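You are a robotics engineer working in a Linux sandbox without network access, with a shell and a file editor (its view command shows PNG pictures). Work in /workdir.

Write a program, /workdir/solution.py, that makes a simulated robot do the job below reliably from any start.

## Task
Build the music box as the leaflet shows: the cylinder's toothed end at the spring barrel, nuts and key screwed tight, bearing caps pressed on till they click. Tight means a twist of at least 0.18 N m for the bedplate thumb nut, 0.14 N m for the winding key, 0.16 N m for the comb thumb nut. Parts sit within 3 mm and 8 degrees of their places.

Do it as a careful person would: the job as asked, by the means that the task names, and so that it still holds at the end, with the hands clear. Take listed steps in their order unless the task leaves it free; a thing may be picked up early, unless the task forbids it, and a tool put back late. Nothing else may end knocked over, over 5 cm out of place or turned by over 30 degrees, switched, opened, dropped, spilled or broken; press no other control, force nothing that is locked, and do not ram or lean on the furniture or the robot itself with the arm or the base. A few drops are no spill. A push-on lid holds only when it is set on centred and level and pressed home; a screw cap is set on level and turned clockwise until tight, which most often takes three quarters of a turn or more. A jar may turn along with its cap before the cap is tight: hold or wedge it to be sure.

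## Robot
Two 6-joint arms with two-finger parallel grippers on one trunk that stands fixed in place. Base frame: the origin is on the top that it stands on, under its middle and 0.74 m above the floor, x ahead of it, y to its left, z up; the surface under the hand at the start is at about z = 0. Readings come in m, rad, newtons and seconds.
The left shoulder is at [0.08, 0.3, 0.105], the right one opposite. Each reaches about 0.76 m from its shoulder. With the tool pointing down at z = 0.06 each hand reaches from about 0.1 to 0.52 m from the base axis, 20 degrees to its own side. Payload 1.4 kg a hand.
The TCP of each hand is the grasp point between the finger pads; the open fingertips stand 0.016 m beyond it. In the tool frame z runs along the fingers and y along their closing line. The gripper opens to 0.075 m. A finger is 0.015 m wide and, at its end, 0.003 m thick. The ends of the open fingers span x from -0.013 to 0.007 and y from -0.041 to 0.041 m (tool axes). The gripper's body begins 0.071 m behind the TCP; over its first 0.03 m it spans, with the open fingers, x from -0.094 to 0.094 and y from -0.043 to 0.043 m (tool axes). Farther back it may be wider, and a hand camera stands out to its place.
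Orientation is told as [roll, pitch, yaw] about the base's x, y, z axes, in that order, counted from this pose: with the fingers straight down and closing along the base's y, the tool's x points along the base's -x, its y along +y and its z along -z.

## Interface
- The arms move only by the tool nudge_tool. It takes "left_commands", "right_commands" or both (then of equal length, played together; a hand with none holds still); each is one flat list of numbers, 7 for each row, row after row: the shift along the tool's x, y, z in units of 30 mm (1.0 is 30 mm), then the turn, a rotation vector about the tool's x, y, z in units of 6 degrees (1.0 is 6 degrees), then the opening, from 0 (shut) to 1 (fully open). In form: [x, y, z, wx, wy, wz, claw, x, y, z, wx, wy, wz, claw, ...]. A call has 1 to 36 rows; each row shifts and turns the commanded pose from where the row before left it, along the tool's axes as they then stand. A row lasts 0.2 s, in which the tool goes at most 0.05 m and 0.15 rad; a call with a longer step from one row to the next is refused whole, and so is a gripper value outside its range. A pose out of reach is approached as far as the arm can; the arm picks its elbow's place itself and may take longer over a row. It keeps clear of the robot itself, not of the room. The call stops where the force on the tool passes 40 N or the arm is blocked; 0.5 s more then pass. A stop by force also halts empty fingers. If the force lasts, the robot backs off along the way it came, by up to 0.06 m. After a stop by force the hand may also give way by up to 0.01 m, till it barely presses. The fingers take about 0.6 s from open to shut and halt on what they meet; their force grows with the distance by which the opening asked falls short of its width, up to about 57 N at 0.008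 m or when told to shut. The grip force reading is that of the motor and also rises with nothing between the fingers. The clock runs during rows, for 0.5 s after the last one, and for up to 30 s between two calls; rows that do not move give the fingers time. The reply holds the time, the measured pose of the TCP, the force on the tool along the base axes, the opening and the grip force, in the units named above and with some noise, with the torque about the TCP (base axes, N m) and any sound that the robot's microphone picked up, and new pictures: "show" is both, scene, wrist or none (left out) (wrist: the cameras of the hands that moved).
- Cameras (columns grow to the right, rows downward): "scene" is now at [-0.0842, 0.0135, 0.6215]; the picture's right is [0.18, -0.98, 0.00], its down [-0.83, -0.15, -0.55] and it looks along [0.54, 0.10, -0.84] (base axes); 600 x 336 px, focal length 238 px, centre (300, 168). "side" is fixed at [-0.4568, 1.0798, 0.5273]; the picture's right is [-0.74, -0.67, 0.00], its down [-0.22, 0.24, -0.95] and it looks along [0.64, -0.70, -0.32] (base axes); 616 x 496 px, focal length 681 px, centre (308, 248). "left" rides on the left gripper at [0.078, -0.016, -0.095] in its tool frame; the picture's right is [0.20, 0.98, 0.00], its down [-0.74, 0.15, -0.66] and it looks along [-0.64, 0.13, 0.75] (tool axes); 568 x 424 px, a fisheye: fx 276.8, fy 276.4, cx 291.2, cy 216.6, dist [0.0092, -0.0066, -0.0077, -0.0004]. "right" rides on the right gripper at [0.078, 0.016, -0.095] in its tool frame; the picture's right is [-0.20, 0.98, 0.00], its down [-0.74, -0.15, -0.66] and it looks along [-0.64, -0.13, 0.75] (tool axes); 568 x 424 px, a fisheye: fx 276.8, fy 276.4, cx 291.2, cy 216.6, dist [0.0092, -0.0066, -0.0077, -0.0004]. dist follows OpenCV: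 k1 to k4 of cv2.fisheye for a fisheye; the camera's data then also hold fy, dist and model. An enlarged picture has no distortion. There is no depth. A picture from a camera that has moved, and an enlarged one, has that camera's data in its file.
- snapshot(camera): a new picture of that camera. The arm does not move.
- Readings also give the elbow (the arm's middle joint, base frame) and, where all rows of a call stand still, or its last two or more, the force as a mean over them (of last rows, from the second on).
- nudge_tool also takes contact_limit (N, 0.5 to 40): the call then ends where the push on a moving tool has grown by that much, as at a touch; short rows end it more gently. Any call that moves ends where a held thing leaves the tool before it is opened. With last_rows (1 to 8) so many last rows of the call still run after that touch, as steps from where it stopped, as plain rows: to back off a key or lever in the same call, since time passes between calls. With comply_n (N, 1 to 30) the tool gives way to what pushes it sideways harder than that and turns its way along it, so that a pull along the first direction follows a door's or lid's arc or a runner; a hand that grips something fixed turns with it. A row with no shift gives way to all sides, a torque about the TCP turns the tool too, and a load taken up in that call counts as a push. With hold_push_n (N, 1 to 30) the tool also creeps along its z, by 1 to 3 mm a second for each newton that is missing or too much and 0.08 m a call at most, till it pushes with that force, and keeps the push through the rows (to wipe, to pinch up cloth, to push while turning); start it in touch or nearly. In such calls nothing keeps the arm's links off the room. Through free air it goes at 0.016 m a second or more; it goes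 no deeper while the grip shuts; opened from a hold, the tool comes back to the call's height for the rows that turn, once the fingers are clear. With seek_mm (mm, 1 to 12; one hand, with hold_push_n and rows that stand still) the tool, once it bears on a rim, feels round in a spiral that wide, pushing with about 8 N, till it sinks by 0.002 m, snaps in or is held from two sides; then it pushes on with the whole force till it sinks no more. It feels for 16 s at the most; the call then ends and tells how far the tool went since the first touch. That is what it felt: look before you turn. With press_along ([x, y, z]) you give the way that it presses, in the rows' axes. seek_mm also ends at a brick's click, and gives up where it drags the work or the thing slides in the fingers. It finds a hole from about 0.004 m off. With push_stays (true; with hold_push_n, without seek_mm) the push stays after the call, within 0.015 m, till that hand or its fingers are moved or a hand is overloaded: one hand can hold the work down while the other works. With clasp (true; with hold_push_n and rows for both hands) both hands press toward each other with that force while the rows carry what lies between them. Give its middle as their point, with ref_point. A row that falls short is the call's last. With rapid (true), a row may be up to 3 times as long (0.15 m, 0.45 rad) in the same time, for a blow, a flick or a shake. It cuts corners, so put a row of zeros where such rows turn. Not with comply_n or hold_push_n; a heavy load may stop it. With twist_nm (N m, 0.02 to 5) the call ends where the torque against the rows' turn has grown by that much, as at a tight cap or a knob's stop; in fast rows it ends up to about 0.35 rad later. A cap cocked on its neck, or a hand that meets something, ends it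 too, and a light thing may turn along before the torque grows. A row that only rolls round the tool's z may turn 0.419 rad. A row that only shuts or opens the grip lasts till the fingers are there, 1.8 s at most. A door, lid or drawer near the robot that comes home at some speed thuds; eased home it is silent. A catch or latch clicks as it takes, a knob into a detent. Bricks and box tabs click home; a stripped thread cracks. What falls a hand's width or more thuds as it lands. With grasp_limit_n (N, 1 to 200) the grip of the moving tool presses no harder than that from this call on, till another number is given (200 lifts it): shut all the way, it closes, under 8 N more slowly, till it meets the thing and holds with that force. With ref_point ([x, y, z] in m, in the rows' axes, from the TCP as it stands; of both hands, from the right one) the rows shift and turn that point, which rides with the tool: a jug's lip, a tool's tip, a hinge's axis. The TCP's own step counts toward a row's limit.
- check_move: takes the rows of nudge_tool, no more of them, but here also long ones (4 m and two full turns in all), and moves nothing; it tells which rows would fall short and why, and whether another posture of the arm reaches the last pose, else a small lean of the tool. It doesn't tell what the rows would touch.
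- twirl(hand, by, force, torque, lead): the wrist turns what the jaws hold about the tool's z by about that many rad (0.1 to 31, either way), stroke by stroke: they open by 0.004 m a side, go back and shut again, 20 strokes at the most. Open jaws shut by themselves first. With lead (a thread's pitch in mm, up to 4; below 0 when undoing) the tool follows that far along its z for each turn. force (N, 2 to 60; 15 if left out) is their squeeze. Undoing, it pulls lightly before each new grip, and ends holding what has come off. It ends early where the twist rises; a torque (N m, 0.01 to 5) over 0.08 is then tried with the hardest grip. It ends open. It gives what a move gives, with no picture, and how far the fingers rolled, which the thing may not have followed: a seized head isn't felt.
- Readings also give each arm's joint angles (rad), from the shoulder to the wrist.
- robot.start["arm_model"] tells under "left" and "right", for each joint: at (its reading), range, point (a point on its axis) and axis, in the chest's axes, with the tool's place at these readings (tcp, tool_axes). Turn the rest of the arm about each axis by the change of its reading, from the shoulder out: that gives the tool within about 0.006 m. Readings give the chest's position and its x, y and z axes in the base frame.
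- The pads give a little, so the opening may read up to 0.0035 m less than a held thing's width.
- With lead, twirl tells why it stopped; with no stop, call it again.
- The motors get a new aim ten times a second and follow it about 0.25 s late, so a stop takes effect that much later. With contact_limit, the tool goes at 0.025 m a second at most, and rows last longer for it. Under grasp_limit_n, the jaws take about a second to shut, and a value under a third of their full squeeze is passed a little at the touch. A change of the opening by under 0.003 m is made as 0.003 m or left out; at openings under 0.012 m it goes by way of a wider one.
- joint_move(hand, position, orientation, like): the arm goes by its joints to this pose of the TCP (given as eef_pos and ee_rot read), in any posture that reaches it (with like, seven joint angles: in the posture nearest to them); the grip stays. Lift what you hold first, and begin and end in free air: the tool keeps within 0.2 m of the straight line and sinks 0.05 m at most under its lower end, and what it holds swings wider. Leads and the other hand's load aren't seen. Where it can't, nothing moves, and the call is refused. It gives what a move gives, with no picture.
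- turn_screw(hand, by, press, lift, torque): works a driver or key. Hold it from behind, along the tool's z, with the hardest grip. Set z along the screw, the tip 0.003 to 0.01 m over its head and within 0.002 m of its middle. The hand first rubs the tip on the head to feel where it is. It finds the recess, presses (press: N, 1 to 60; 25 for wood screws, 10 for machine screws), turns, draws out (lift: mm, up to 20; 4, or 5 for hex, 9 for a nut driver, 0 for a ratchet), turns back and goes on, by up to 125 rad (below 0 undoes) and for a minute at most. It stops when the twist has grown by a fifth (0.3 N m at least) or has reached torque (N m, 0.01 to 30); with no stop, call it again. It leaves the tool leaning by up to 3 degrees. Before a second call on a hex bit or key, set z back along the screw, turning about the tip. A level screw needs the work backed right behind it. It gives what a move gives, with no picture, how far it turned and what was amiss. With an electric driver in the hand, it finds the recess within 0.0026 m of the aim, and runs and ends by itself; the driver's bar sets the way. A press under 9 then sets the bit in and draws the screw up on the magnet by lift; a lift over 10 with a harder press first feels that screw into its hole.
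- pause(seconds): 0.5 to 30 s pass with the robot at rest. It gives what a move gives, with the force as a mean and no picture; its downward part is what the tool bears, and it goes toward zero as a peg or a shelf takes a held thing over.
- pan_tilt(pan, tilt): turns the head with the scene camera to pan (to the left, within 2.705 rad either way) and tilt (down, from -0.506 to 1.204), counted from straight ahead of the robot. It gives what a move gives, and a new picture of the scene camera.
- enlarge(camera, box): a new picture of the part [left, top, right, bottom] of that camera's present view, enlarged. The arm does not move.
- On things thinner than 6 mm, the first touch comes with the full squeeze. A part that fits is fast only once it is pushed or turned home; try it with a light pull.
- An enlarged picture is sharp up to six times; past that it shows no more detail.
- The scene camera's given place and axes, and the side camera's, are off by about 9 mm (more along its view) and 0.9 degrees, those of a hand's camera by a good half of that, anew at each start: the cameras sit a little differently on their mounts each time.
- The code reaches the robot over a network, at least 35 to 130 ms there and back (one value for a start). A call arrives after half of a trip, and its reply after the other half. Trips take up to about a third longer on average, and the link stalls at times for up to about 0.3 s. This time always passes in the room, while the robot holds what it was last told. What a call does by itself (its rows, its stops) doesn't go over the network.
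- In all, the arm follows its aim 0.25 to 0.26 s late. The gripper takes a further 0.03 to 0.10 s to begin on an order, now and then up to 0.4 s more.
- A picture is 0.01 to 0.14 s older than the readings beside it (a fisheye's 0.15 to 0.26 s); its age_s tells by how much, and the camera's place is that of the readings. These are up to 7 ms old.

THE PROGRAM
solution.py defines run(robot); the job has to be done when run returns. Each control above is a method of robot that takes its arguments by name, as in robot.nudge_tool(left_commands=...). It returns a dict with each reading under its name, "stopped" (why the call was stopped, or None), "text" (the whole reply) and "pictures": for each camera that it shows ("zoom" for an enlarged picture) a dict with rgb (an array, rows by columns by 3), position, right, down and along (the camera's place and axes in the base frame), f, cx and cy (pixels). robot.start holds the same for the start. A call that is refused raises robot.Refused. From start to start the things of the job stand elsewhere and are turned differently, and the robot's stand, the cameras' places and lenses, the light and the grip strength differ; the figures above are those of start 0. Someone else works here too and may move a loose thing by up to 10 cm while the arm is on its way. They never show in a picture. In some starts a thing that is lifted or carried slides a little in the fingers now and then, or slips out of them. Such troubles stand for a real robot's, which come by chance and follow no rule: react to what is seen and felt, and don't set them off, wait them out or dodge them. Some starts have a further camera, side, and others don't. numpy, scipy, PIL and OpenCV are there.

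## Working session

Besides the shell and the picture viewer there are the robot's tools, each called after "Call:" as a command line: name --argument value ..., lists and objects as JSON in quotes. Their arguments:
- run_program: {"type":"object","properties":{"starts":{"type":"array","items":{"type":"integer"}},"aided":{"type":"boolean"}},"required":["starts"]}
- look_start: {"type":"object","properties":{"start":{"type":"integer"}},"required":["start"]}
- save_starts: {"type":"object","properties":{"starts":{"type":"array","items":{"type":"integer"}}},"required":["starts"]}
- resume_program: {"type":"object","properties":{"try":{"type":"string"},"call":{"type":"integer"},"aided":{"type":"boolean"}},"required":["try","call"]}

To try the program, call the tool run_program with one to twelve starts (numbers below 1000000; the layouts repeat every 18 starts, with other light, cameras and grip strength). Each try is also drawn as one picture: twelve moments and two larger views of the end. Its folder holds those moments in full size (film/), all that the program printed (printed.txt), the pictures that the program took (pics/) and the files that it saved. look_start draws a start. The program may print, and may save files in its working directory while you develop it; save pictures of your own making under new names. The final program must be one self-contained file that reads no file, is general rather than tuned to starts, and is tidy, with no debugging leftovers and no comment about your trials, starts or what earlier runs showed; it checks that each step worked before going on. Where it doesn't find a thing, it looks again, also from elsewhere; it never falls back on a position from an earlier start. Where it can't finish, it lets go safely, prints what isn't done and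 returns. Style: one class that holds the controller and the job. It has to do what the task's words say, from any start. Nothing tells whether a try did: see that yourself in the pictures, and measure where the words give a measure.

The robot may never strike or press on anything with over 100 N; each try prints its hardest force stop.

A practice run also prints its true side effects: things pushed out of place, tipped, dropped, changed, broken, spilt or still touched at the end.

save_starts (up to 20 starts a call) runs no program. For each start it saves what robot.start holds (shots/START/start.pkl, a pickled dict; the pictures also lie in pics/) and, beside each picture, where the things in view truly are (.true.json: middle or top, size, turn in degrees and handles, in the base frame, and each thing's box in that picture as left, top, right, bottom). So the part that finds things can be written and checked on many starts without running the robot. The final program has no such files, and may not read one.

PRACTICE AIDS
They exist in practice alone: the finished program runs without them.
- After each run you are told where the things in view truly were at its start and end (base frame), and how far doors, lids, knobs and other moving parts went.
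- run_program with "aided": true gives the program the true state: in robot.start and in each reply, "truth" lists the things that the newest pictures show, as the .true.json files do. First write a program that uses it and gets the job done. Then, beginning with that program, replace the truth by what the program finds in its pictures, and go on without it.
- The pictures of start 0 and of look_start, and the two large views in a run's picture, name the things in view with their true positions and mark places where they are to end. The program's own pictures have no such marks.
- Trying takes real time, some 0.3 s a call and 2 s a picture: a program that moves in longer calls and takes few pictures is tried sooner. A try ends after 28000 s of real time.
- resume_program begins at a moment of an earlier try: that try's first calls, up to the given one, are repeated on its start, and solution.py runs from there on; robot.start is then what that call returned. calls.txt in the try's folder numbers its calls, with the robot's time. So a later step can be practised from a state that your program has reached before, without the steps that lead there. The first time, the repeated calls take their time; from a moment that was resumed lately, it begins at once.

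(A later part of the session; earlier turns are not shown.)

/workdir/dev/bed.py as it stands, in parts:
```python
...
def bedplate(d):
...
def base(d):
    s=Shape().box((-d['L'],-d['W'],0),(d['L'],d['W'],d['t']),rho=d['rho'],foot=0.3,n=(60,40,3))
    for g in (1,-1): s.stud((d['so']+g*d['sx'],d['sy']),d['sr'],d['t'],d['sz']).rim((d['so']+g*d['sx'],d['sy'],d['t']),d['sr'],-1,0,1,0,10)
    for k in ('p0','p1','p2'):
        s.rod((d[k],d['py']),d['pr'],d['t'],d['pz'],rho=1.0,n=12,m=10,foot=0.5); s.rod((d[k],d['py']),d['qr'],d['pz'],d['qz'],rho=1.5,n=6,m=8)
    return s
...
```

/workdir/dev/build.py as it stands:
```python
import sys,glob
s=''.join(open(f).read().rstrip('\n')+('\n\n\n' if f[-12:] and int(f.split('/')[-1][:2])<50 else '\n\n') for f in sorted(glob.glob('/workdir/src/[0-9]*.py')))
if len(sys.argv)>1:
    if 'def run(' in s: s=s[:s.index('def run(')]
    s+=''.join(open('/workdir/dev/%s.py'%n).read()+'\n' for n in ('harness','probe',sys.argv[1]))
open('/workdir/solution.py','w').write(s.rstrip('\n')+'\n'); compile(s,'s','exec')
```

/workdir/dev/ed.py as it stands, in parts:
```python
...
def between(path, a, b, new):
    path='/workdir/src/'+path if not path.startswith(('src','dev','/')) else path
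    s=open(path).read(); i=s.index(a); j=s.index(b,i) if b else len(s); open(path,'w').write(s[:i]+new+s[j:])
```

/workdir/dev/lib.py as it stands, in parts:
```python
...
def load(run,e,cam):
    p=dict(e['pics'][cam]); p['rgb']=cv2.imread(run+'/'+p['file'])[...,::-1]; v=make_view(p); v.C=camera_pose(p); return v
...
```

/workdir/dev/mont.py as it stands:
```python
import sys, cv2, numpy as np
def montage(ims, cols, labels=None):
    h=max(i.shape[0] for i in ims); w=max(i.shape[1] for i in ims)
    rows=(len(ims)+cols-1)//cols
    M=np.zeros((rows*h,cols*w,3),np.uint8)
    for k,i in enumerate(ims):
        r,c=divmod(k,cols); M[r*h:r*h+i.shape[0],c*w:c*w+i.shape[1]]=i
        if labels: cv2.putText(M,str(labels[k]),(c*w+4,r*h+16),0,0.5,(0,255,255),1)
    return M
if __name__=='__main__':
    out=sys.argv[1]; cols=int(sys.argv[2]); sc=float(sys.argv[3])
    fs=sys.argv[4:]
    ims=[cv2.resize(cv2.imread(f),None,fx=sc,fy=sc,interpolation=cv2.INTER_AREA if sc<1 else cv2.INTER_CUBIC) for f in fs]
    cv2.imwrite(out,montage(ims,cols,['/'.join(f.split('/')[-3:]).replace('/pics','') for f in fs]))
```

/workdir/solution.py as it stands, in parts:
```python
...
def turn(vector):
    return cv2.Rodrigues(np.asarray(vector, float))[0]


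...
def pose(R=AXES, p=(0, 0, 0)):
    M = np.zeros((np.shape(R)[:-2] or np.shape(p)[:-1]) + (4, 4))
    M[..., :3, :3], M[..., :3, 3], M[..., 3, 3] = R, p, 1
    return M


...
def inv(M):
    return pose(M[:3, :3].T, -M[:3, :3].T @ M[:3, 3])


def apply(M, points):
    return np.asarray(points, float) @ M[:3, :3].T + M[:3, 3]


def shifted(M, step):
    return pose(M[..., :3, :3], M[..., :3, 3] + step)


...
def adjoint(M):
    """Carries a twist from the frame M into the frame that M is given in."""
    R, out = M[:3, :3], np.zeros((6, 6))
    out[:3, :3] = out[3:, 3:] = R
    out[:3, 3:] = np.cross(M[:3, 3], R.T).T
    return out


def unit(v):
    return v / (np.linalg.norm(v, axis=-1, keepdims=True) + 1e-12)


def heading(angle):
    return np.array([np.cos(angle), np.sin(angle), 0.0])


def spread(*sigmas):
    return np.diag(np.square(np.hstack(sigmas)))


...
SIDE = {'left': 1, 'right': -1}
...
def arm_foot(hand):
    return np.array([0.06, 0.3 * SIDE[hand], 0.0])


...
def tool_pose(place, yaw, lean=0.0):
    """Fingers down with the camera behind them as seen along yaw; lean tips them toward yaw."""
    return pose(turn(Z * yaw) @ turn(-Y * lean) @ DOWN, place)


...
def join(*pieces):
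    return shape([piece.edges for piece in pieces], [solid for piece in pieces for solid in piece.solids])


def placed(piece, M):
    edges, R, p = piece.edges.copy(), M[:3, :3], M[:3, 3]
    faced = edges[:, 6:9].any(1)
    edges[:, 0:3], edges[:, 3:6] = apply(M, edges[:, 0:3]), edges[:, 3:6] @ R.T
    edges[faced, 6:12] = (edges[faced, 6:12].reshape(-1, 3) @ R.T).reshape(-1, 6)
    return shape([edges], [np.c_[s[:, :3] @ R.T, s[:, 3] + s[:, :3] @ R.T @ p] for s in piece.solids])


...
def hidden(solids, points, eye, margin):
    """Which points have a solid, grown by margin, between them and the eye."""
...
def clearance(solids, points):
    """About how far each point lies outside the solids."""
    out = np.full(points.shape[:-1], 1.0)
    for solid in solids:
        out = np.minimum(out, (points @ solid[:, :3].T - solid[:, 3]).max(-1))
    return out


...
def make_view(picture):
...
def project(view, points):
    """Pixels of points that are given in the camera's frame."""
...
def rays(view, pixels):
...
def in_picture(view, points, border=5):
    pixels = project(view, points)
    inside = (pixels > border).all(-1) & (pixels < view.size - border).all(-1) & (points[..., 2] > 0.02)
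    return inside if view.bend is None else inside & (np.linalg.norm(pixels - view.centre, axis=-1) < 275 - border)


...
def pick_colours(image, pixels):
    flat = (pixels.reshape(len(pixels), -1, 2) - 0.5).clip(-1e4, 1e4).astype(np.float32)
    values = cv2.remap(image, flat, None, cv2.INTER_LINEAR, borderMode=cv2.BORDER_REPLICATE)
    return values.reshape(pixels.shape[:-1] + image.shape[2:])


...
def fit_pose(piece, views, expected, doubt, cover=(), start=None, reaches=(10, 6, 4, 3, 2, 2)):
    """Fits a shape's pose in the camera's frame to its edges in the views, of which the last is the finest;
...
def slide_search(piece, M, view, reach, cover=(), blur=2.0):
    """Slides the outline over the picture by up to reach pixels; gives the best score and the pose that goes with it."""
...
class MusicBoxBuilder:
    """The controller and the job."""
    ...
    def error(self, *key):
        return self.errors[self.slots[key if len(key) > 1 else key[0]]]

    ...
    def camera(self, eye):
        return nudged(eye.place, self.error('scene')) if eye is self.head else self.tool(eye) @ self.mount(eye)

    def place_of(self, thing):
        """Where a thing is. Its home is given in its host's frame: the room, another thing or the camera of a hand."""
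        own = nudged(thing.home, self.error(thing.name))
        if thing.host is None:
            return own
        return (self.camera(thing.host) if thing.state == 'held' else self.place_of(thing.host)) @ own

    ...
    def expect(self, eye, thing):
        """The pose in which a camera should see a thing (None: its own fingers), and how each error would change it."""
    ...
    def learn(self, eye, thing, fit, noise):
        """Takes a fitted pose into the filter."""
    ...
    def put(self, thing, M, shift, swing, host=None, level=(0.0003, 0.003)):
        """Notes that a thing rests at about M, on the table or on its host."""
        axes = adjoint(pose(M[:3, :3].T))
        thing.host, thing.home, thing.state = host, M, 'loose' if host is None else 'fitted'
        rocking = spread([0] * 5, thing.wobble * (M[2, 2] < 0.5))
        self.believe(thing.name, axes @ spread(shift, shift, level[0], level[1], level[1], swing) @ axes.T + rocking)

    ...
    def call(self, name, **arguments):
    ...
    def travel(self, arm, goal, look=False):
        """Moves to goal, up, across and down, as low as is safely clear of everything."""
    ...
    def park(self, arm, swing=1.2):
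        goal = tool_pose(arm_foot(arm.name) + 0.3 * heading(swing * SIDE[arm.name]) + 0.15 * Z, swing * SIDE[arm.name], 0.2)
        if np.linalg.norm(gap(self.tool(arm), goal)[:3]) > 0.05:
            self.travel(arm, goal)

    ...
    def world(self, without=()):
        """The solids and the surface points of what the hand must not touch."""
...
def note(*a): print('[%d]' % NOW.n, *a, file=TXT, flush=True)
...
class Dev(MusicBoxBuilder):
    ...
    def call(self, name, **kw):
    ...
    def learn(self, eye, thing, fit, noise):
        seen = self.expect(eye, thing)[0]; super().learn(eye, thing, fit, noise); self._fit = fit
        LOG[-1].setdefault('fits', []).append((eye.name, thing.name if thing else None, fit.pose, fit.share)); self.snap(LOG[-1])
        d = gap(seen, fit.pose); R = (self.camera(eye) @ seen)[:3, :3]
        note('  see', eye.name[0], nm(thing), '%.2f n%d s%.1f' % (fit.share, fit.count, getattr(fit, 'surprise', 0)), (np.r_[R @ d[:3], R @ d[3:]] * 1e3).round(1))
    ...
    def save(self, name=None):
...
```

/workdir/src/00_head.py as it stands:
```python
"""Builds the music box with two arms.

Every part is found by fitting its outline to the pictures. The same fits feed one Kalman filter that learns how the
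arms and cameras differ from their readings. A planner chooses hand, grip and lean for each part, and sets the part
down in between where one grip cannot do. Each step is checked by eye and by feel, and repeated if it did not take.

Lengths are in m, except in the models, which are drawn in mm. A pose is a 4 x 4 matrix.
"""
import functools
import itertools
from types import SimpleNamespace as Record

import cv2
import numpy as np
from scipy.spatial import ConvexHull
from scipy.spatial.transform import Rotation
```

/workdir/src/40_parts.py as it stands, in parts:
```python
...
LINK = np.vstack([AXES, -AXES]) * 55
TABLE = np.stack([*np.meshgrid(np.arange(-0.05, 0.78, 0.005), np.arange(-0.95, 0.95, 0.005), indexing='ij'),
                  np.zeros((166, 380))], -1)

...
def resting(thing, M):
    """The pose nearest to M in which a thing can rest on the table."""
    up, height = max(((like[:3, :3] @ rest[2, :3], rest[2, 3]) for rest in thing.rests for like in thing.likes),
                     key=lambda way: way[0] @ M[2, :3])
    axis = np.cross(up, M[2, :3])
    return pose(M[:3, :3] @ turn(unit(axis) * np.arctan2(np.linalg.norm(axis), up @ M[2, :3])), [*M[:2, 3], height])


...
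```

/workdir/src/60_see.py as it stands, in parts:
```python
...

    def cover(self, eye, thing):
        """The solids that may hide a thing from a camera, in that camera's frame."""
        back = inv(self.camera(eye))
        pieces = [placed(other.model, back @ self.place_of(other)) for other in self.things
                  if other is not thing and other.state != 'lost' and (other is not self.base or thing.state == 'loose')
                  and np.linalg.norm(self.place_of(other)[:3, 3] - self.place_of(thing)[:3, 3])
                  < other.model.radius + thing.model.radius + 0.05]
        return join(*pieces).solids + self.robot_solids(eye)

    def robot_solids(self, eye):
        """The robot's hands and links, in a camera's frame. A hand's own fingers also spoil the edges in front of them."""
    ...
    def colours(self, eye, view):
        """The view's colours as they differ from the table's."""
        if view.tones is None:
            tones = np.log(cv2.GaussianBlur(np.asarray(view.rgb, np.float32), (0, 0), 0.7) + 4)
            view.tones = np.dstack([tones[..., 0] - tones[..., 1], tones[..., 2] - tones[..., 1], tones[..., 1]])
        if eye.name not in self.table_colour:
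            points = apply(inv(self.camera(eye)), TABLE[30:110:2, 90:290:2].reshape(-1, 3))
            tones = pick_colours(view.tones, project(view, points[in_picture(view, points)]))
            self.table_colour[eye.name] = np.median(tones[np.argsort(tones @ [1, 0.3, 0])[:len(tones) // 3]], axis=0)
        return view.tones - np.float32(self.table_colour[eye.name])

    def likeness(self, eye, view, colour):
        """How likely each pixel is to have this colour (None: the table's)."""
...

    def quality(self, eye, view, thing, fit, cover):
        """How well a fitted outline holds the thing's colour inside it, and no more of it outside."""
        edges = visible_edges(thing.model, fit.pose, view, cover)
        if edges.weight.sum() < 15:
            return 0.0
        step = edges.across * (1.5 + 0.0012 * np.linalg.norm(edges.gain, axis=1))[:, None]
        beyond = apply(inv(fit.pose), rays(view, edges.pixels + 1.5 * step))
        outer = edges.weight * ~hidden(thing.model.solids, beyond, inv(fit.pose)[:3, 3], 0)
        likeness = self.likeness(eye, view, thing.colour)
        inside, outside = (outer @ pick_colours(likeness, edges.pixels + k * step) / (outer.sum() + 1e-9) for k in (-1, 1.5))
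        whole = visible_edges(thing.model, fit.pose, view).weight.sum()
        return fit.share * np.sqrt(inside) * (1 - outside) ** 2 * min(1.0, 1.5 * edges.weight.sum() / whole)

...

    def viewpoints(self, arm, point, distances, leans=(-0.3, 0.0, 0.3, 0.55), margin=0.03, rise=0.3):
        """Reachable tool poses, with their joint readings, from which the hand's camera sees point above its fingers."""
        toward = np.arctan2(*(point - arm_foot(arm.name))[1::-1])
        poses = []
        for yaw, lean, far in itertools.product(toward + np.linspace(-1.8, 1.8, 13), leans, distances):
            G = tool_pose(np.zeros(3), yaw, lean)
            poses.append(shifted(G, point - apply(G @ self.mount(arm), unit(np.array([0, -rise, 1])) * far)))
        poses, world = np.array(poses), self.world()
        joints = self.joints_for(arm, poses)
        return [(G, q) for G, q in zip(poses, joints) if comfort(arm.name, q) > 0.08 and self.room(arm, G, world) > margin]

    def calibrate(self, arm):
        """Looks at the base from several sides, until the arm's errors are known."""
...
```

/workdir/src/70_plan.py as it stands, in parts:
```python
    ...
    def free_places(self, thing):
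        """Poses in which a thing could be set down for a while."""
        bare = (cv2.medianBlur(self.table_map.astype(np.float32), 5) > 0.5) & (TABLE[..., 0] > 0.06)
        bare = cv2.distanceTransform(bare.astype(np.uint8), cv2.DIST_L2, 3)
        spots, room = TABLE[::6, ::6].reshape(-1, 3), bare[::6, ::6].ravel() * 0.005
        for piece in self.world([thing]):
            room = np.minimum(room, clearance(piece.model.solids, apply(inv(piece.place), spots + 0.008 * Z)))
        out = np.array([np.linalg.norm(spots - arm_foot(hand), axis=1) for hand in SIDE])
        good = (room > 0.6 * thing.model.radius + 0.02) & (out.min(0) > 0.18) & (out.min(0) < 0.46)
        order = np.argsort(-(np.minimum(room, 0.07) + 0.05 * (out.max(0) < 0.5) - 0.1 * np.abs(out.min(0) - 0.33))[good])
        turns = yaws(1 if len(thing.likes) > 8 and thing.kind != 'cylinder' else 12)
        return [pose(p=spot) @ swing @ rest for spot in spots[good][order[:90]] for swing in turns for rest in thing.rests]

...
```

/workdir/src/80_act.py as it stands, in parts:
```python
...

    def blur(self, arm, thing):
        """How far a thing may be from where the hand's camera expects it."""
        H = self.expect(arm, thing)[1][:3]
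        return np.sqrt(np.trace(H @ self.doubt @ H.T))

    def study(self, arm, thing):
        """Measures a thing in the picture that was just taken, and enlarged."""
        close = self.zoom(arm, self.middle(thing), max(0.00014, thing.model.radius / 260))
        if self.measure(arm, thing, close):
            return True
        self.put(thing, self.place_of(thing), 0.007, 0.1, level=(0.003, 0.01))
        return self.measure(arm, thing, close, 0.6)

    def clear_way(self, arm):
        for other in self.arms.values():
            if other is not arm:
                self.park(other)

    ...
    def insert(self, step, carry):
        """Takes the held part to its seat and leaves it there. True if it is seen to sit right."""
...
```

View /workdir/dev/m1.png

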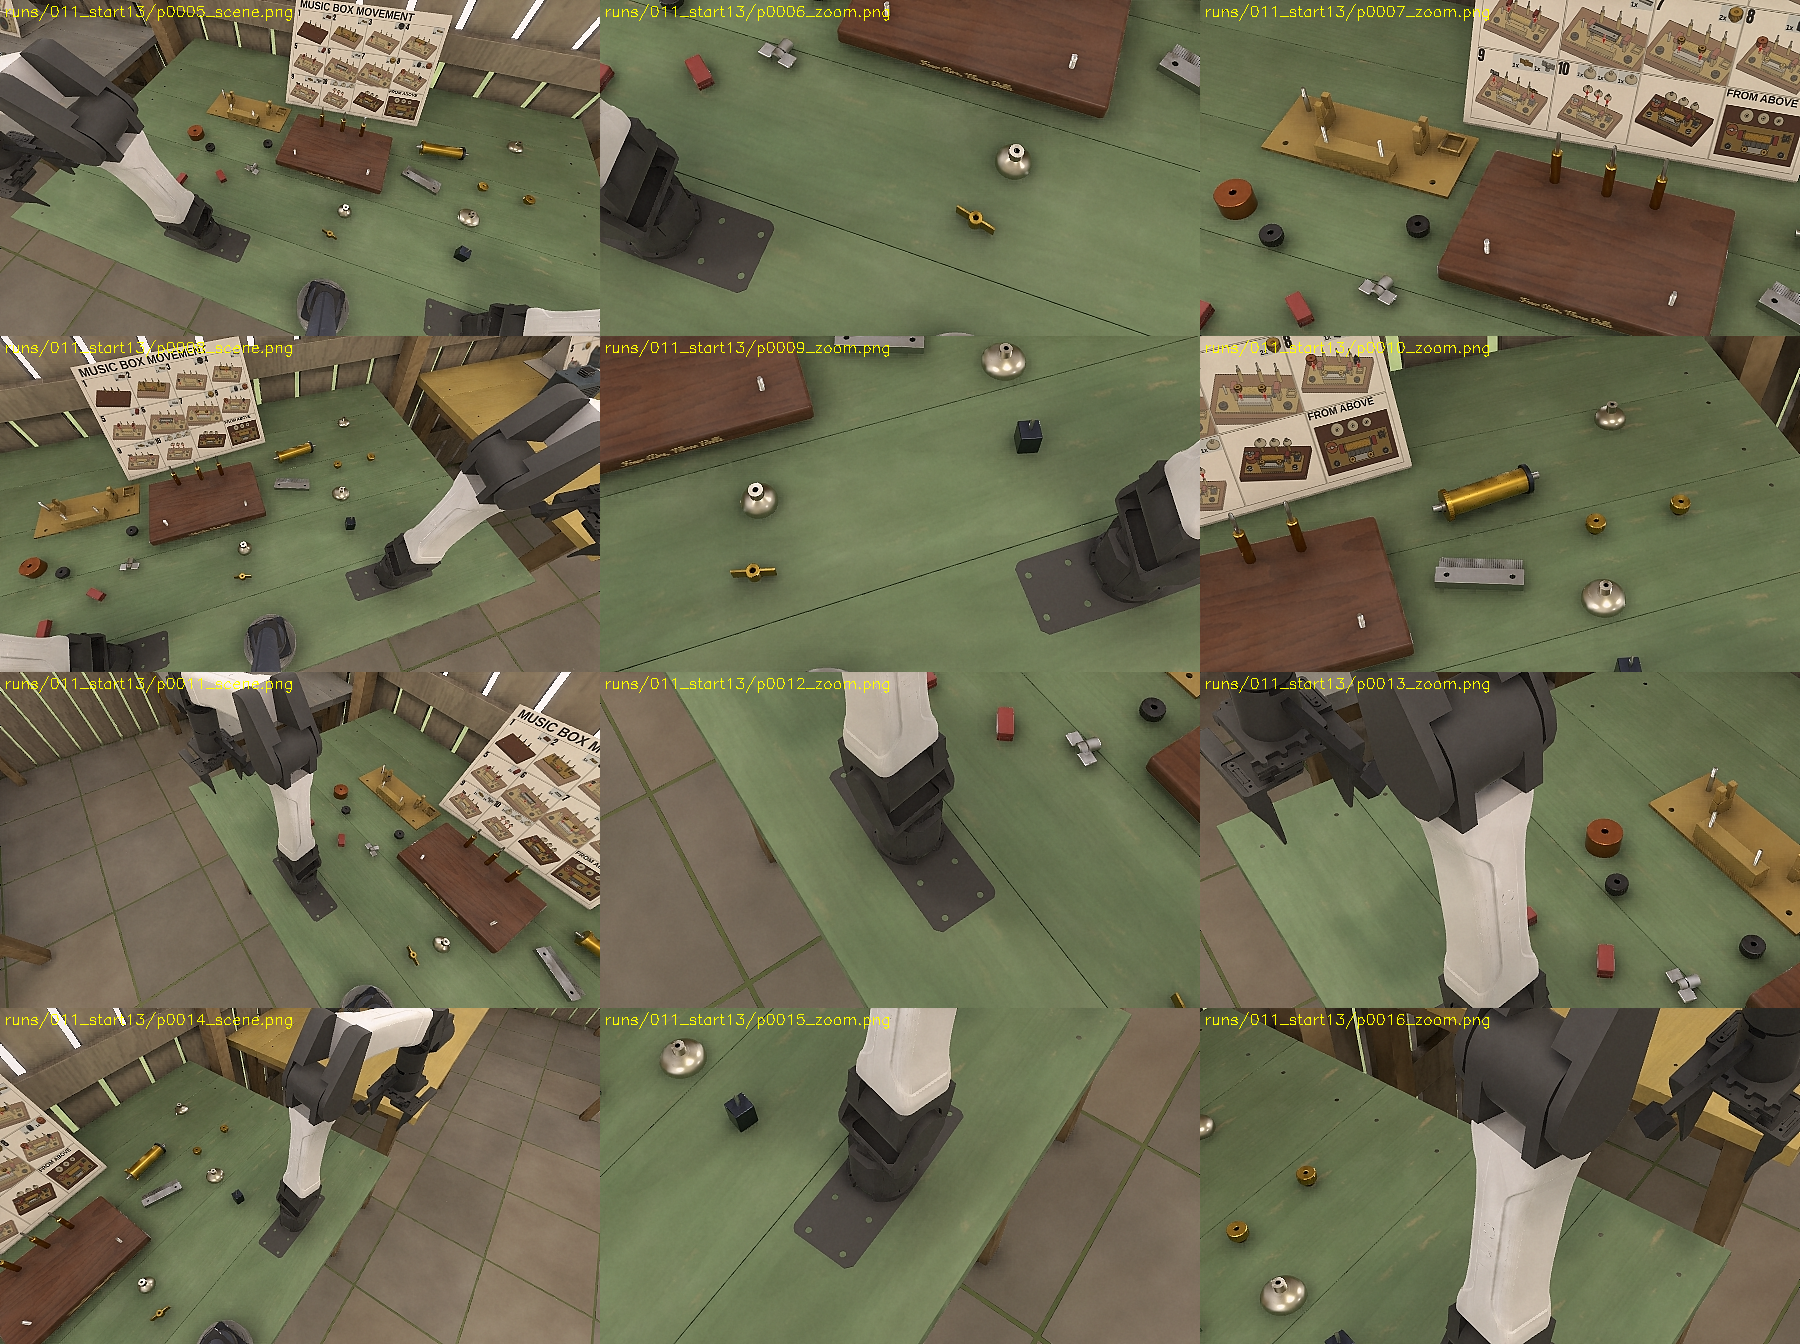

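View /workdir/dev/m2.png

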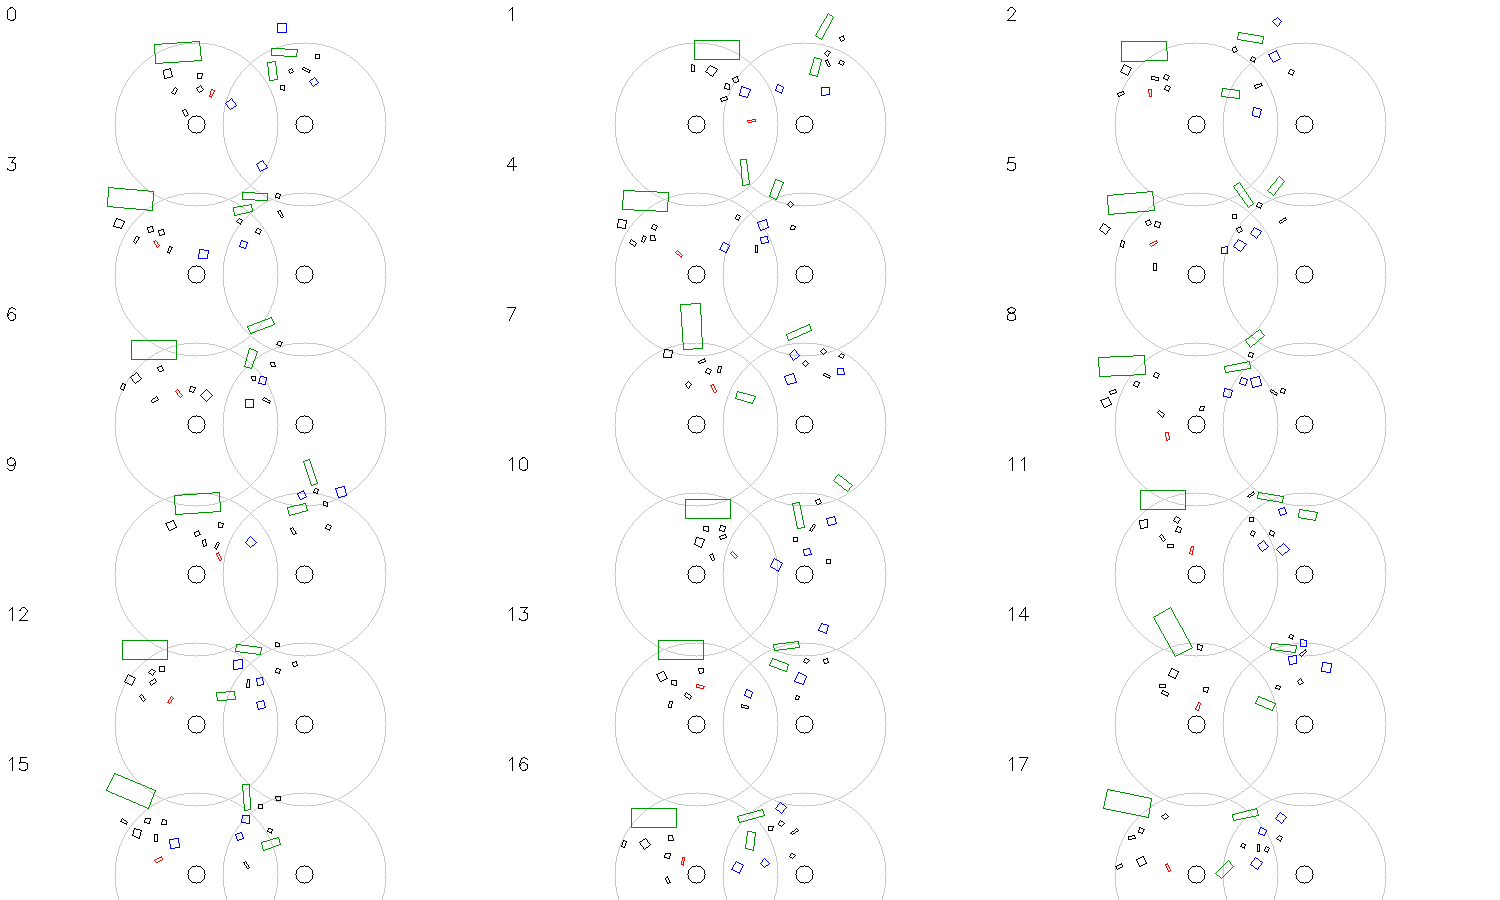

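Call:
save_starts --starts '[1001,2002,3003,4004,5005,6006,7007,8008,9009,10010,11011,12012]'

```text
shots/1001: start.pkl, pics/000_scene.true.json, pics/000_right.true.json, pics/000_left.true.json, pics/000_side.true.json
shots/2002: start.pkl, pics/000_scene.true.json, pics/000_right.true.json, pics/000_left.true.json, pics/000_side.true.json
shots/3003: start.pkl, pics/000_scene.true.json, pics/000_right.true.json, pics/000_left.true.json, pics/000_side.true.json
shots/4004: start.pkl, pics/000_scene.true.json, pics/000_right.true.json, pics/000_left.true.json, pics/000_side.true.json
shots/5005: start.pkl, pics/000_scene.true.json, pics/000_right.true.json, pics/000_left.true.json, pics/000_side.true.json
shots/6006: start.pkl, pics/000_scene.true.json, pics/000_right.true.json, pics/000_left.true.json, pics/000_side.true.json
shots/7007: start.pkl, pics/000_scene.true.json, pics/000_right.true.json, pics/000_left.true.json, pics/000_side.true.json
shots/8008: start.pkl, pics/000_scene.true.json, pics/000_right.true.json, pics/000_left.true.json, pics/000_side.true.json
shots/9009: start.pkl, pics/000_scene.true.json, pics/000_right.true.json, pics/000_left.true.json, pics/000_side.true.json
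shots/10010: start.pkl, pics/000_scene.true.json, pics/000_right.true.json, pics/000_left.true.json, pics/000_side.true.json
shots/11011: start.pkl, pics/000_scene.true.json, pics/000_right.true.json, pics/000_left.true.json, pics/000_side.true.json
shots/12012: start.pkl, pics/000_scene.true.json, pics/000_right.true.json, pics/000_left.true.json, pics/000_side.true.json
```

```bash
cd /workdir && df -h . | tail -1; du -sh runs; python3 dev/mont.py dev/m1.png 3 0.8 $(for k in 1001 2002 3003 4004 5005 6006 7007 8008 9009 10010 11011 12012; do echo shots/$k/pics/000_scene.png; done)
```

```text
/dev/vda        252G  2.8G   79G   4% /
1.3G	runs
```

View /workdir/dev/m1.png

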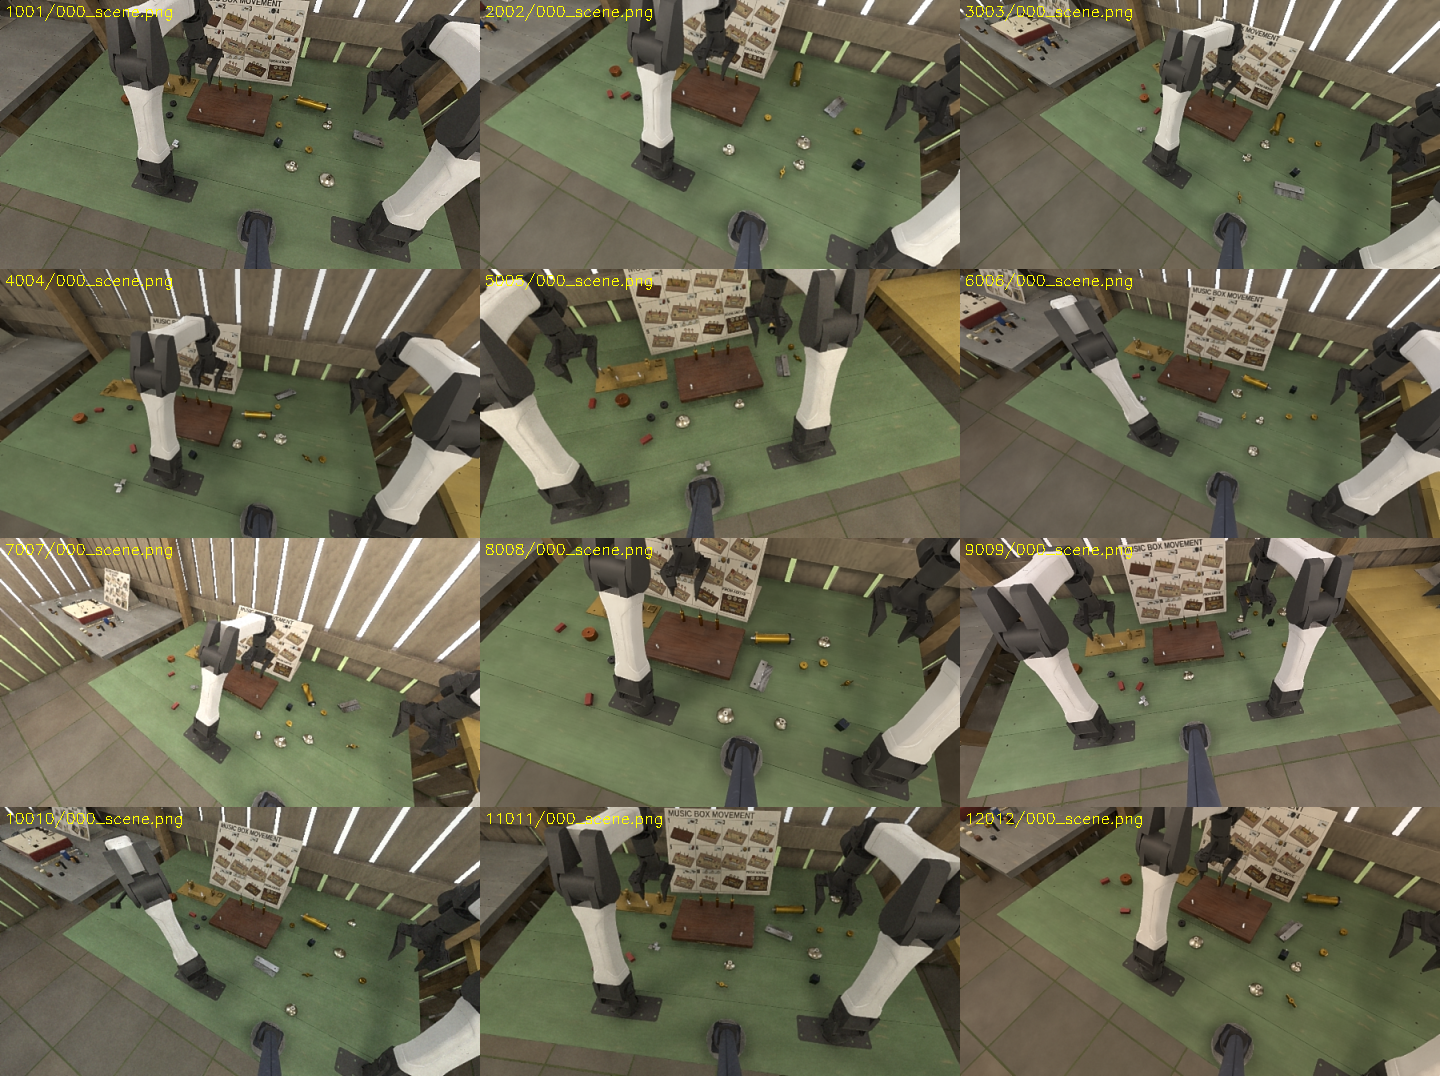

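```bash
cd /workdir && python3 - <<'EOF'
import sys; sys.path.insert(0,'dev'); from ed import *
sub('00_head.py',"from scipy.spatial import ConvexHull\n","from scipy.optimize import linear_sum_assignment\nfrom scipy.spatial import ConvexHull\n")
between('60_see.py',"    def quality(self","    def viewpoints(",'''    def overlap(self, eye, view, thing, seen, cover):
        """How well a thing's silhouette at seen agrees with the patch of its colour, and how much of it is bare table."""
        model, centre = thing.model, inv(seen)[:3, 3]
        pixels = project(view, apply(seen, model.points))
        margin = 0.2 * np.ptp(pixels, axis=0).min()
        grid = np.stack(np.meshgrid(*np.linspace(pixels.min(0) - margin, pixels.max(0) + margin, 44).T), -1).reshape(-1, 2)
        sights = rays(view, grid) * (np.linalg.norm(centre) + model.radius)
        inside = hidden(model.solids, apply(inv(seen), sights), centre, 0)
        shown = in_picture(view, sights, 1) & ~hidden(cover, unit(sights) * np.linalg.norm(centre), np.zeros(3), 0)
        own, bare = (pick_colours(self.likeness(eye, view, colour), grid) * shown for colour in (thing.colour, None))
        return own[inside].sum() / ((inside & shown).sum() + own[~inside].sum() + 0.3 * (inside & ~shown).sum() + 1), bare[inside].mean()

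    def try_spot(self, eye, view, thing, spot, rest):
        """The best fit of a thing that lies on the table at about spot, with its quality."""
        back, model = inv(self.camera(eye)), thing.model
        middle = apply(rest, model.middle) * [1, 1, 0]
        grain = np.linalg.norm(apply(back, spot)) / view.focus[0]
        blur = float(np.clip(round(max(0.0015, 0.02 * model.radius) / grain), 1, 4))
        fold = (thing.likes[:, :3, :3] @ rest[2, :3] @ rest[2, :3] > 0.999).sum()
        count = int(2 * np.pi * model.radius / (3 * blur * grain * fold)) + 1
        starts = [back @ pose(turn(Z * yaw), spot * [1, 1, 0]) @ shifted(rest, -middle)
                  for yaw in np.arange(count) * 2 * np.pi / fold / count]
        cover = [s for s in self.known_solids(eye) if hidden([s], apply(back, spot)[None], np.zeros(3), model.radius)[0]]
        slid = [slide_search(model, M, view, (0.006 + 0.25 * model.radius) / grain, cover, blur) for M in starts]
        axes, fits = adjoint(pose(rest[:3, :3].T)), []
        doubt = axes @ spread(0.005, 0.005, 0.003, 0.03, 0.03, 0.15) @ axes.T + spread([0] * 5, thing.wobble)
        for _, start in sorted(slid, key=lambda s: -s[0])[:3]:
            fit = fit_pose(model, [view], back @ self.laid_down(eye, thing, start), doubt, cover, reaches=(int(3 * blur) + 2, 4, 3, 2))
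            fit.quality = fit.share * self.overlap(eye, view, thing, fit.pose, cover)[0] * (fit.count > 15)
            fits.append(fit)
        return max(fits, key=lambda fit: fit.quality)

    def laid_down(self, eye, thing, seen):
        """The pose in which a thing rests on the table on the line of sight through seen."""
        C = self.camera(eye)
        M, sight = resting(thing, C @ seen), C[:3, :3] @ seen[:3, 3]
        return pose(M[:3, :3], C[:3, 3] + sight * (M[2, 3] - C[2, 3]) / sight[2])

    def known_solids(self, eye):
        """The robot and all that has been found, in a camera's frame."""
        back = inv(self.camera(eye))
        return join(*[placed(piece.model, back @ piece.place) for piece in self.world()]).solids + self.robot_solids(eye)

    def peaks(self, eye, view, values, height, size, least):
        """The places on the table, best first, around which a view has high values that nothing known accounts for."""
        seen = apply(inv(self.camera(eye)), TABLE + height * Z)
        amount = pick_colours(values, project(view, seen)) * in_picture(view, seen, 2) * self.table_top()
        some = amount > 0.1
        amount[some] *= ~hidden(self.known_solids(eye), seen[some], np.zeros(3), 0.004)
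        amount = cv2.GaussianBlur(amount.astype(np.float32), (0, 0), 0.3 * size / CELL)
        best = (amount == cv2.dilate(amount, np.ones((5, 5)))) & (amount > least)
        return TABLE[best][np.argsort(-amount[best])] + height * Z

    def table_top(self):
        """Which cells lie within the outline of all the bare table that has been seen."""
        bare = cv2.morphologyEx((self.table_map > 0.6).astype(np.uint8), cv2.MORPH_OPEN, np.ones((9, 9)))
        return bare.any() and cv2.fillConvexPoly(bare, cv2.convexHull(cv2.findNonZero(bare)), 1)

    def sightings(self, eye, view, thing, near=None):
        """Fits of a thing where a view shows its colour: at the likeliest places, or at the one by near."""
        size = np.prod(np.ptp(thing.model.points, axis=0)) ** (1 / 3)
        spots = self.peaks(eye, view, self.likeness(eye, view, thing.colour), 0.012, size, 0.08)
        spots = spots[:3] if near is None else spots[np.linalg.norm(spots - near, axis=1) < thing.model.radius + 0.005][:1]
        return [self.try_spot(eye, view, thing, spot, rest) for spot in spots for rest in thing.rests]

    def note_found(self, eye, thing, fit):
        self.put(thing, self.laid_down(eye, thing, fit.pose), 0.03, 0.2)
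        self.learn(eye, thing, fit, spread([0.001] * 3, [0.01 + 0.001 / thing.model.radius] * 3))

    def scan(self, eye, near=None):
        """Looks for the lost things in a camera's last picture, enlarging whatever is not accounted for."""
        seen, bare = apply(inv(self.camera(eye)), TABLE), self.likeness(eye, eye.view, None)
        self.table_map = np.maximum(self.table_map, pick_colours(bare, project(eye.view, seen)) * in_picture(eye.view, seen))
        for thing in self.things:
            if thing.state == 'loose' and self.blur(eye, thing) < thing.model.radius / 2:
                if self.overlap(eye, eye.view, thing, self.expect(eye, thing)[0], self.robot_solids(eye))[1] > 0.75:
                    thing.state = 'lost'
            if thing.state == 'lost' and thing.model.radius > 0.1:
                fit = max(self.sightings(eye, eye.view, thing), key=lambda fit: fit.quality, default=None)
                if fit and fit.quality > 0.25:
                    self.note_found(eye, thing, fit)
        lost, found = [thing for thing in self.lost() if thing.model.radius < 0.1], []
        if not lost or self.base.state == 'lost':
            return
        for blob in self.peaks(eye, eye.view, 1 - bare, 0.01, 0.022, 0.25)[:40]:
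            if any(clearance(best.model.solids, blob) < 0.012 for best, _ in found):
                continue
            close = self.zoom(eye, blob, 0.0005)
            fits = {thing.kind: (thing, fit) for thing in {thing.kind: thing for thing in lost}.values()
                    for fit in sorted(self.sightings(eye, close, thing, blob), key=lambda fit: fit.quality)}
            thing, fit = max(fits.values(), key=lambda pair: pair[1].quality, default=(None, None))
            if fit and fit.quality > 0.15:
                found.append((Record(model=placed(thing.model, self.camera(eye) @ fit.pose)), fits))
        qualities = np.array([[fits[thing.kind][1].quality if thing.kind in fits else 0 for thing in lost] for _, fits in found])
        for row, column in zip(*linear_sum_assignment(qualities.reshape(-1, len(lost)) ** 2, True)):
            if qualities[row, column] > max(0.15, 0.7 * qualities[row].max()):
                self.note_found(eye, lost[column], found[row][1][lost[column].kind][1])

    def lost(self):
        return [thing for thing in self.things if thing.state == 'lost']

''')
sub('40_parts.py',"""TABLE = np.stack([*np.meshgrid(np.arange(-0.05, 0.78, 0.005), np.arange(-0.95, 0.95, 0.005), indexing='ij'),
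                  np.zeros((166, 380))], -1)""","""CELL = 0.005
TABLE = np.stack(np.meshgrid(np.arange(-30, 160), np.arange(-200, 200), 0, indexing='ij'), -1)[:, :, 0] * CELL""")
sub('70_plan.py',"bare[::6, ::6].ravel() * 0.005","bare[::6, ::6].ravel() * CELL")
sub('60_see.py',"TABLE[30:110:2, 90:290:2]","TABLE[50:130:2, 100:300:2]")
s=open('src/80_act.py').read(); a=s.index("    def blur("); b=s.index("    def study("); blur=s[a:b]
open('src/80_act.py','w').write(s[:a]+s[b:])
sub('60_see.py',"    def cover(self",blur.replace('arm, thing)','eye, thing)').replace("the hand's camera","a camera")+"    def cover(self")
EOF
cat > dev/x_f.py <<'EOF'
def run(robot):
    s = Dev(robot)
    try:
        for arm in s.arms.values(): s.park(arm)
        zoom=s.peaks
        s.lost=lambda: []
        NOW.tag='head'
        for k,pan in enumerate((0.55,-0.45)):
            r=s.call('pan_tilt',pan=pan,tilt=0.95); s.scan(s.head); note('base',s.base.state,s.bedplate.state)
            v=s.head.view; W,H=v.size; big=np.zeros((H*6,W*6,3),np.uint8); seen=apply(inv(s.camera(s.head)),TABLE)
            px=project(v,seen[(s.table_top()>0)&in_picture(v,seen,1)]); tiles={(int(u*6/W),int(w*6/H)) for u,w in px}
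            for i,j in sorted(tiles):
                z=robot.enlarge(camera='scene',box=[i*W/6,j*H/6,(i+1)*W/6,(j+1)*H/6])['pictures']['zoom']
                big[j*H:(j+1)*H,i*W:(i+1)*W]=cv2.resize(z['rgb'],(W,H))
            note('tile',i,j,z['rgb'].shape,z['f'],z['cx'],z['cy'],v.focus,v.centre)
            cv2.imwrite('mosaic_%d.jpg'%NOW.n,big[...,::-1],[cv2.IMWRITE_JPEG_QUALITY,98,cv2.IMWRITE_JPEG_SAMPLING_FACTOR,cv2.IMWRITE_JPEG_SAMPLING_FACTOR_444])
        s.save('head')
        if s.base.state=='lost': return
        NOW.tag='cal'
        for h in ('left','right'):
            s.clear_way(s.arms[h]); s.calibrate(s.arms[h]); note('errors',*[s.error(h,k)*1e3 for k in ('joints','foot','mount')])
        s.save('calibrated'); NOW.tag='sweep'
        for h in ('right','left'):
            arm=s.arms[h]; s.clear_way(arm)
            for sw in (-0.8,-0.1,0.6,1.3):
                a=sw*SIDE[h]; note('sweep',s.travel(arm,tool_pose(arm_foot(h)+0.26*heading(a)+0.18*Z,a,-0.25),look=True))
    finally: s.save()
EOF
python3 dev/build.py x_f
cat > dev/t_base.py <<'EOF'
import sys,os,pickle,json,time,glob; os.chdir('/tmp'); exec(open('/workdir/solution.py').read())
class R: pass
for d in sorted(glob.glob('/workdir/shots/*'),key=lambda d:int(d.split('/')[-1])):
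    r=R(); r.start=pickle.load(open(d+'/start.pkl','rb')); s=MusicBoxBuilder(r); s.head.view=make_view(r.start['pictures']['scene']); s.lost=lambda:[]
    Q=[]; old=s.try_spot
    def ts(*a): f=old(*a); Q.append('%s %.2f/%.2f'%(a[2].kind[:2],f.quality,f.share)); return f
    s.try_spot=ts; t=time.time(); s.scan(s.head)
    T=[t for t in json.load(open(d+'/pics/000_scene.true.json'))['things'] if t['name']=='bedplate']
    f=lambda th: '-' if th.state=='lost' else '%s %.0f'%(s.place_of(th)[:2,3],np.degrees(np.arctan2(*s.place_of(th)[1::-1,0])))
    print(d.split('/')[-1],'%.1fs'%(time.time()-t),f(s.base),f(s.bedplate),[(t['centre'][:2],t['yaw']) for t in T],Q)
EOF
python3 dev/t_base.py
```

```text
0 2.1s - [0.47 0.37] -86 [([0.457, 0.401], -86.0)] ['ba 0.18/0.34', 'ba 0.10/0.39', 'be 0.26/0.41', 'be 0.16/0.48', 'be 0.06/0.56']
1 2.8s - - [([0.47, 0.185], -90.0)] ['ba 0.09/0.26', 'ba 0.13/0.44', 'be 0.16/0.49', 'be 0.09/0.36', 'be 0.08/0.30']
2 2.2s [0.39 0.28] -91 [0.46 0.59] -89 [([0.466, 0.588], -89.0)] ['ba 0.53/0.72', 'ba 0.05/0.34', 'ba 0.04/0.28', 'be 0.53/0.62', 'be 0.53/0.62', 'be 0.03/0.29']
3 2.3s [0.4 0.3] -89 - [([0.478, 0.664], 85.0)] ['ba 0.58/0.76', 'ba 0.08/0.39', 'ba 0.06/0.32', 'be 0.04/0.22', 'be 0.03/0.47']
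4 1.7s [0.4 0.3] -90 - [([0.467, 0.581], -93.0)] ['ba 0.66/0.80', 'ba 0.08/0.39', 'ba 0.09/0.45', 'be 0.01/0.19', 'be 0.01/0.24']
5 1.9s [0.39 0.36] -91 - [([0.456, 0.663], -85.0)] ['ba 0.48/0.69', 'ba 0.08/0.48', 'ba 0.03/0.23', 'be 0.03/0.26', 'be 0.02/0.16', 'be 0.02/0.22']
6 2.5s [0.4  0.23] -90 - [([0.47, 0.535], -90.0)] ['ba 0.63/0.83', 'ba 0.07/0.32', 'ba 0.09/0.44', 'be 0.09/0.34', 'be 0.09/0.28', 'be 0.14/0.41']
7 1.3s - - [([0.602, 0.324], -177.0)] ['ba 0.07/0.58', 'ba 0.01/0.23', 'be 0.17/0.35']
8 2.5s - [0.37 0.72] 94 [([0.383, 0.711], 93.0)] ['ba 0.19/0.37', 'ba 0.04/0.42', 'ba 0.01/0.27', 'be 0.49/0.61', 'be 0.10/0.52', 'be 0.03/0.28']
9 1.9s - [0.45 0.29] -88 [([0.453, 0.291], -87.0)] ['ba 0.05/0.34', 'ba 0.01/0.25', 'be 0.63/0.72', 'be 0.01/0.25', 'be 0.05/0.31']
10 2.9s - [0.41 0.25] -91 [([0.42, 0.235], -90.0)] ['ba 0.04/0.27', 'ba 0.03/0.33', 'ba 0.02/0.40', 'be 0.62/0.71', 'be 0.03/0.26', 'be 0.03/0.31']
11 2.2s - - [([0.47, 0.485], -90.0)] ['ba 0.23/0.36', 'ba 0.07/0.47', 'be 0.08/0.30', 'be 0.11/0.46', 'be 0.06/0.38']
12 1.9s [0.4  0.28] -90 [0.47 0.59] -90 [([0.47, 0.585], -90.0)] ['ba 0.54/0.72', 'ba 0.06/0.32', 'ba 0.07/0.35', 'be 0.61/0.68', 'be 0.11/0.36', 'be 0.09/0.38']
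13 2.3s - [0.48 0.38] -89 [([0.47, 0.385], -90.0)] ['ba 0.16/0.33', 'ba 0.09/0.41', 'be 0.30/0.46', 'be 0.08/0.36', 'be 0.07/0.46']
14 1.5s - - [([0.57, 0.426], -151.0)] ['ba 0.07/0.26', 'be 0.13/0.50', 'be 0.06/0.49']
15 2.4s [0.41 0.27] -90 - [([0.524, 0.659], 67.0)] ['ba 0.69/0.87', 'ba 0.06/0.40', 'ba 0.06/0.36', 'be 0.16/0.41', 'be 0.14/0.41', 'be 0.12/0.39']
16 2.4s [0.28 0.23] -91 - [([0.37, 0.535], -90.0)] ['ba 0.62/0.79', 'ba 0.19/0.48', 'ba 0.01/0.21', 'be 0.24/0.48', 'be 0.19/0.43', 'be 0.04/0.25']
17 2.6s [0.29 0.27] -91 - [([0.453, 0.679], -101.0)] ['ba 0.55/0.74', 'ba 0.07/0.38', 'ba 0.13/0.43', 'be 0.16/0.43', 'be 0.08/0.30', 'be 0.11/0.38']
1001 2.3s [0.41 0.17] -91 - [([0.47, 0.485], -90.0)] ['ba 0.55/0.71', 'ba 0.09/0.37', 'ba 0.10/0.42', 'be 0.22/0.41', 'be 0.12/0.35', 'be 0.13/0.45']
2002 2.2s [0.4  0.28] -91 - [([0.467, 0.581], -93.0)] ['ba 0.60/0.75', 'ba 0.07/0.33', 'ba 0.08/0.43', 'be 0.15/0.38', 'be 0.14/0.43', 'be 0.10/0.39']
3003 1.9s [0.4  0.29] -90 - [([0.524, 0.659], 67.0)] ['ba 0.58/0.76', 'ba 0.09/0.38', 'ba 0.08/0.41', 'be 0.05/0.30', 'be 0.15/0.38', 'be 0.10/0.37']
4004 2.4s - [0.38 0.74] 93 [([0.383, 0.711], 93.0)] ['ba 0.15/0.37', 'ba 0.07/0.44', 'ba 0.01/0.26', 'be 0.39/0.49', 'be 0.09/0.51', 'be 0.04/0.27']
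5005 2.7s - - [([0.47, 0.185], -90.0)] ['ba 0.09/0.28', 'ba 0.13/0.44', 'ba 0.09/0.47', 'be 0.12/0.45', 'be 0.12/0.47', 'be 0.07/0.37']
6006 1.6s [0.39 0.28] -90 [0.46 0.58] -89 [([0.47, 0.585], -90.0)] ['ba 0.52/0.69', 'ba 0.07/0.34', 'ba 0.06/0.29', 'be 0.58/0.65', 'be 0.04/0.32']
7007 1.8s [0.4  0.28] -89 - [([0.456, 0.663], -85.0)] ['ba 0.27/0.50', 'ba 0.03/0.32', 'ba 0.14/0.44', 'be 0.07/0.25', 'be 0.04/0.24', 'be 0.04/0.24']
8008 2.7s [0.29 0.23] -89 - [([0.37, 0.535], -90.0)] ['ba 0.58/0.74', 'ba 0.07/0.33', 'ba 0.09/0.41', 'be 0.21/0.43', 'be 0.18/0.40', 'be 0.04/0.25']
9009 2.2s - [0.43 0.29] -89 [([0.453, 0.291], -87.0)] ['ba 0.07/0.28', 'ba 0.02/0.20', 'ba 0.09/0.45', 'be 0.58/0.71', 'be 0.12/0.46', 'be 0.06/0.47']
10010 2.0s [0.39 0.27] -90 [0.46 0.58] -89 [([0.466, 0.588], -89.0)] ['ba 0.51/0.70', 'ba 0.08/0.47', 'ba 0.07/0.31', 'be 0.53/0.63', 'be 0.53/0.63', 'be 0.04/0.52']
11011 2.1s - [0.45 0.36] -90 [([0.47, 0.385], -90.0)] ['ba 0.08/0.27', 'ba 0.07/0.47', 'be 0.31/0.43', 'be 0.04/0.36', 'be 0.06/0.50']
12012 2.4s [0.4  0.23] -90 - [([0.47, 0.535], -90.0)] ['ba 0.58/0.77', 'ba 0.07/0.36', 'ba 0.05/0.27', 'be 0.23/0.49', 'be 0.19/0.47', 'be 0.03/0.13']
```

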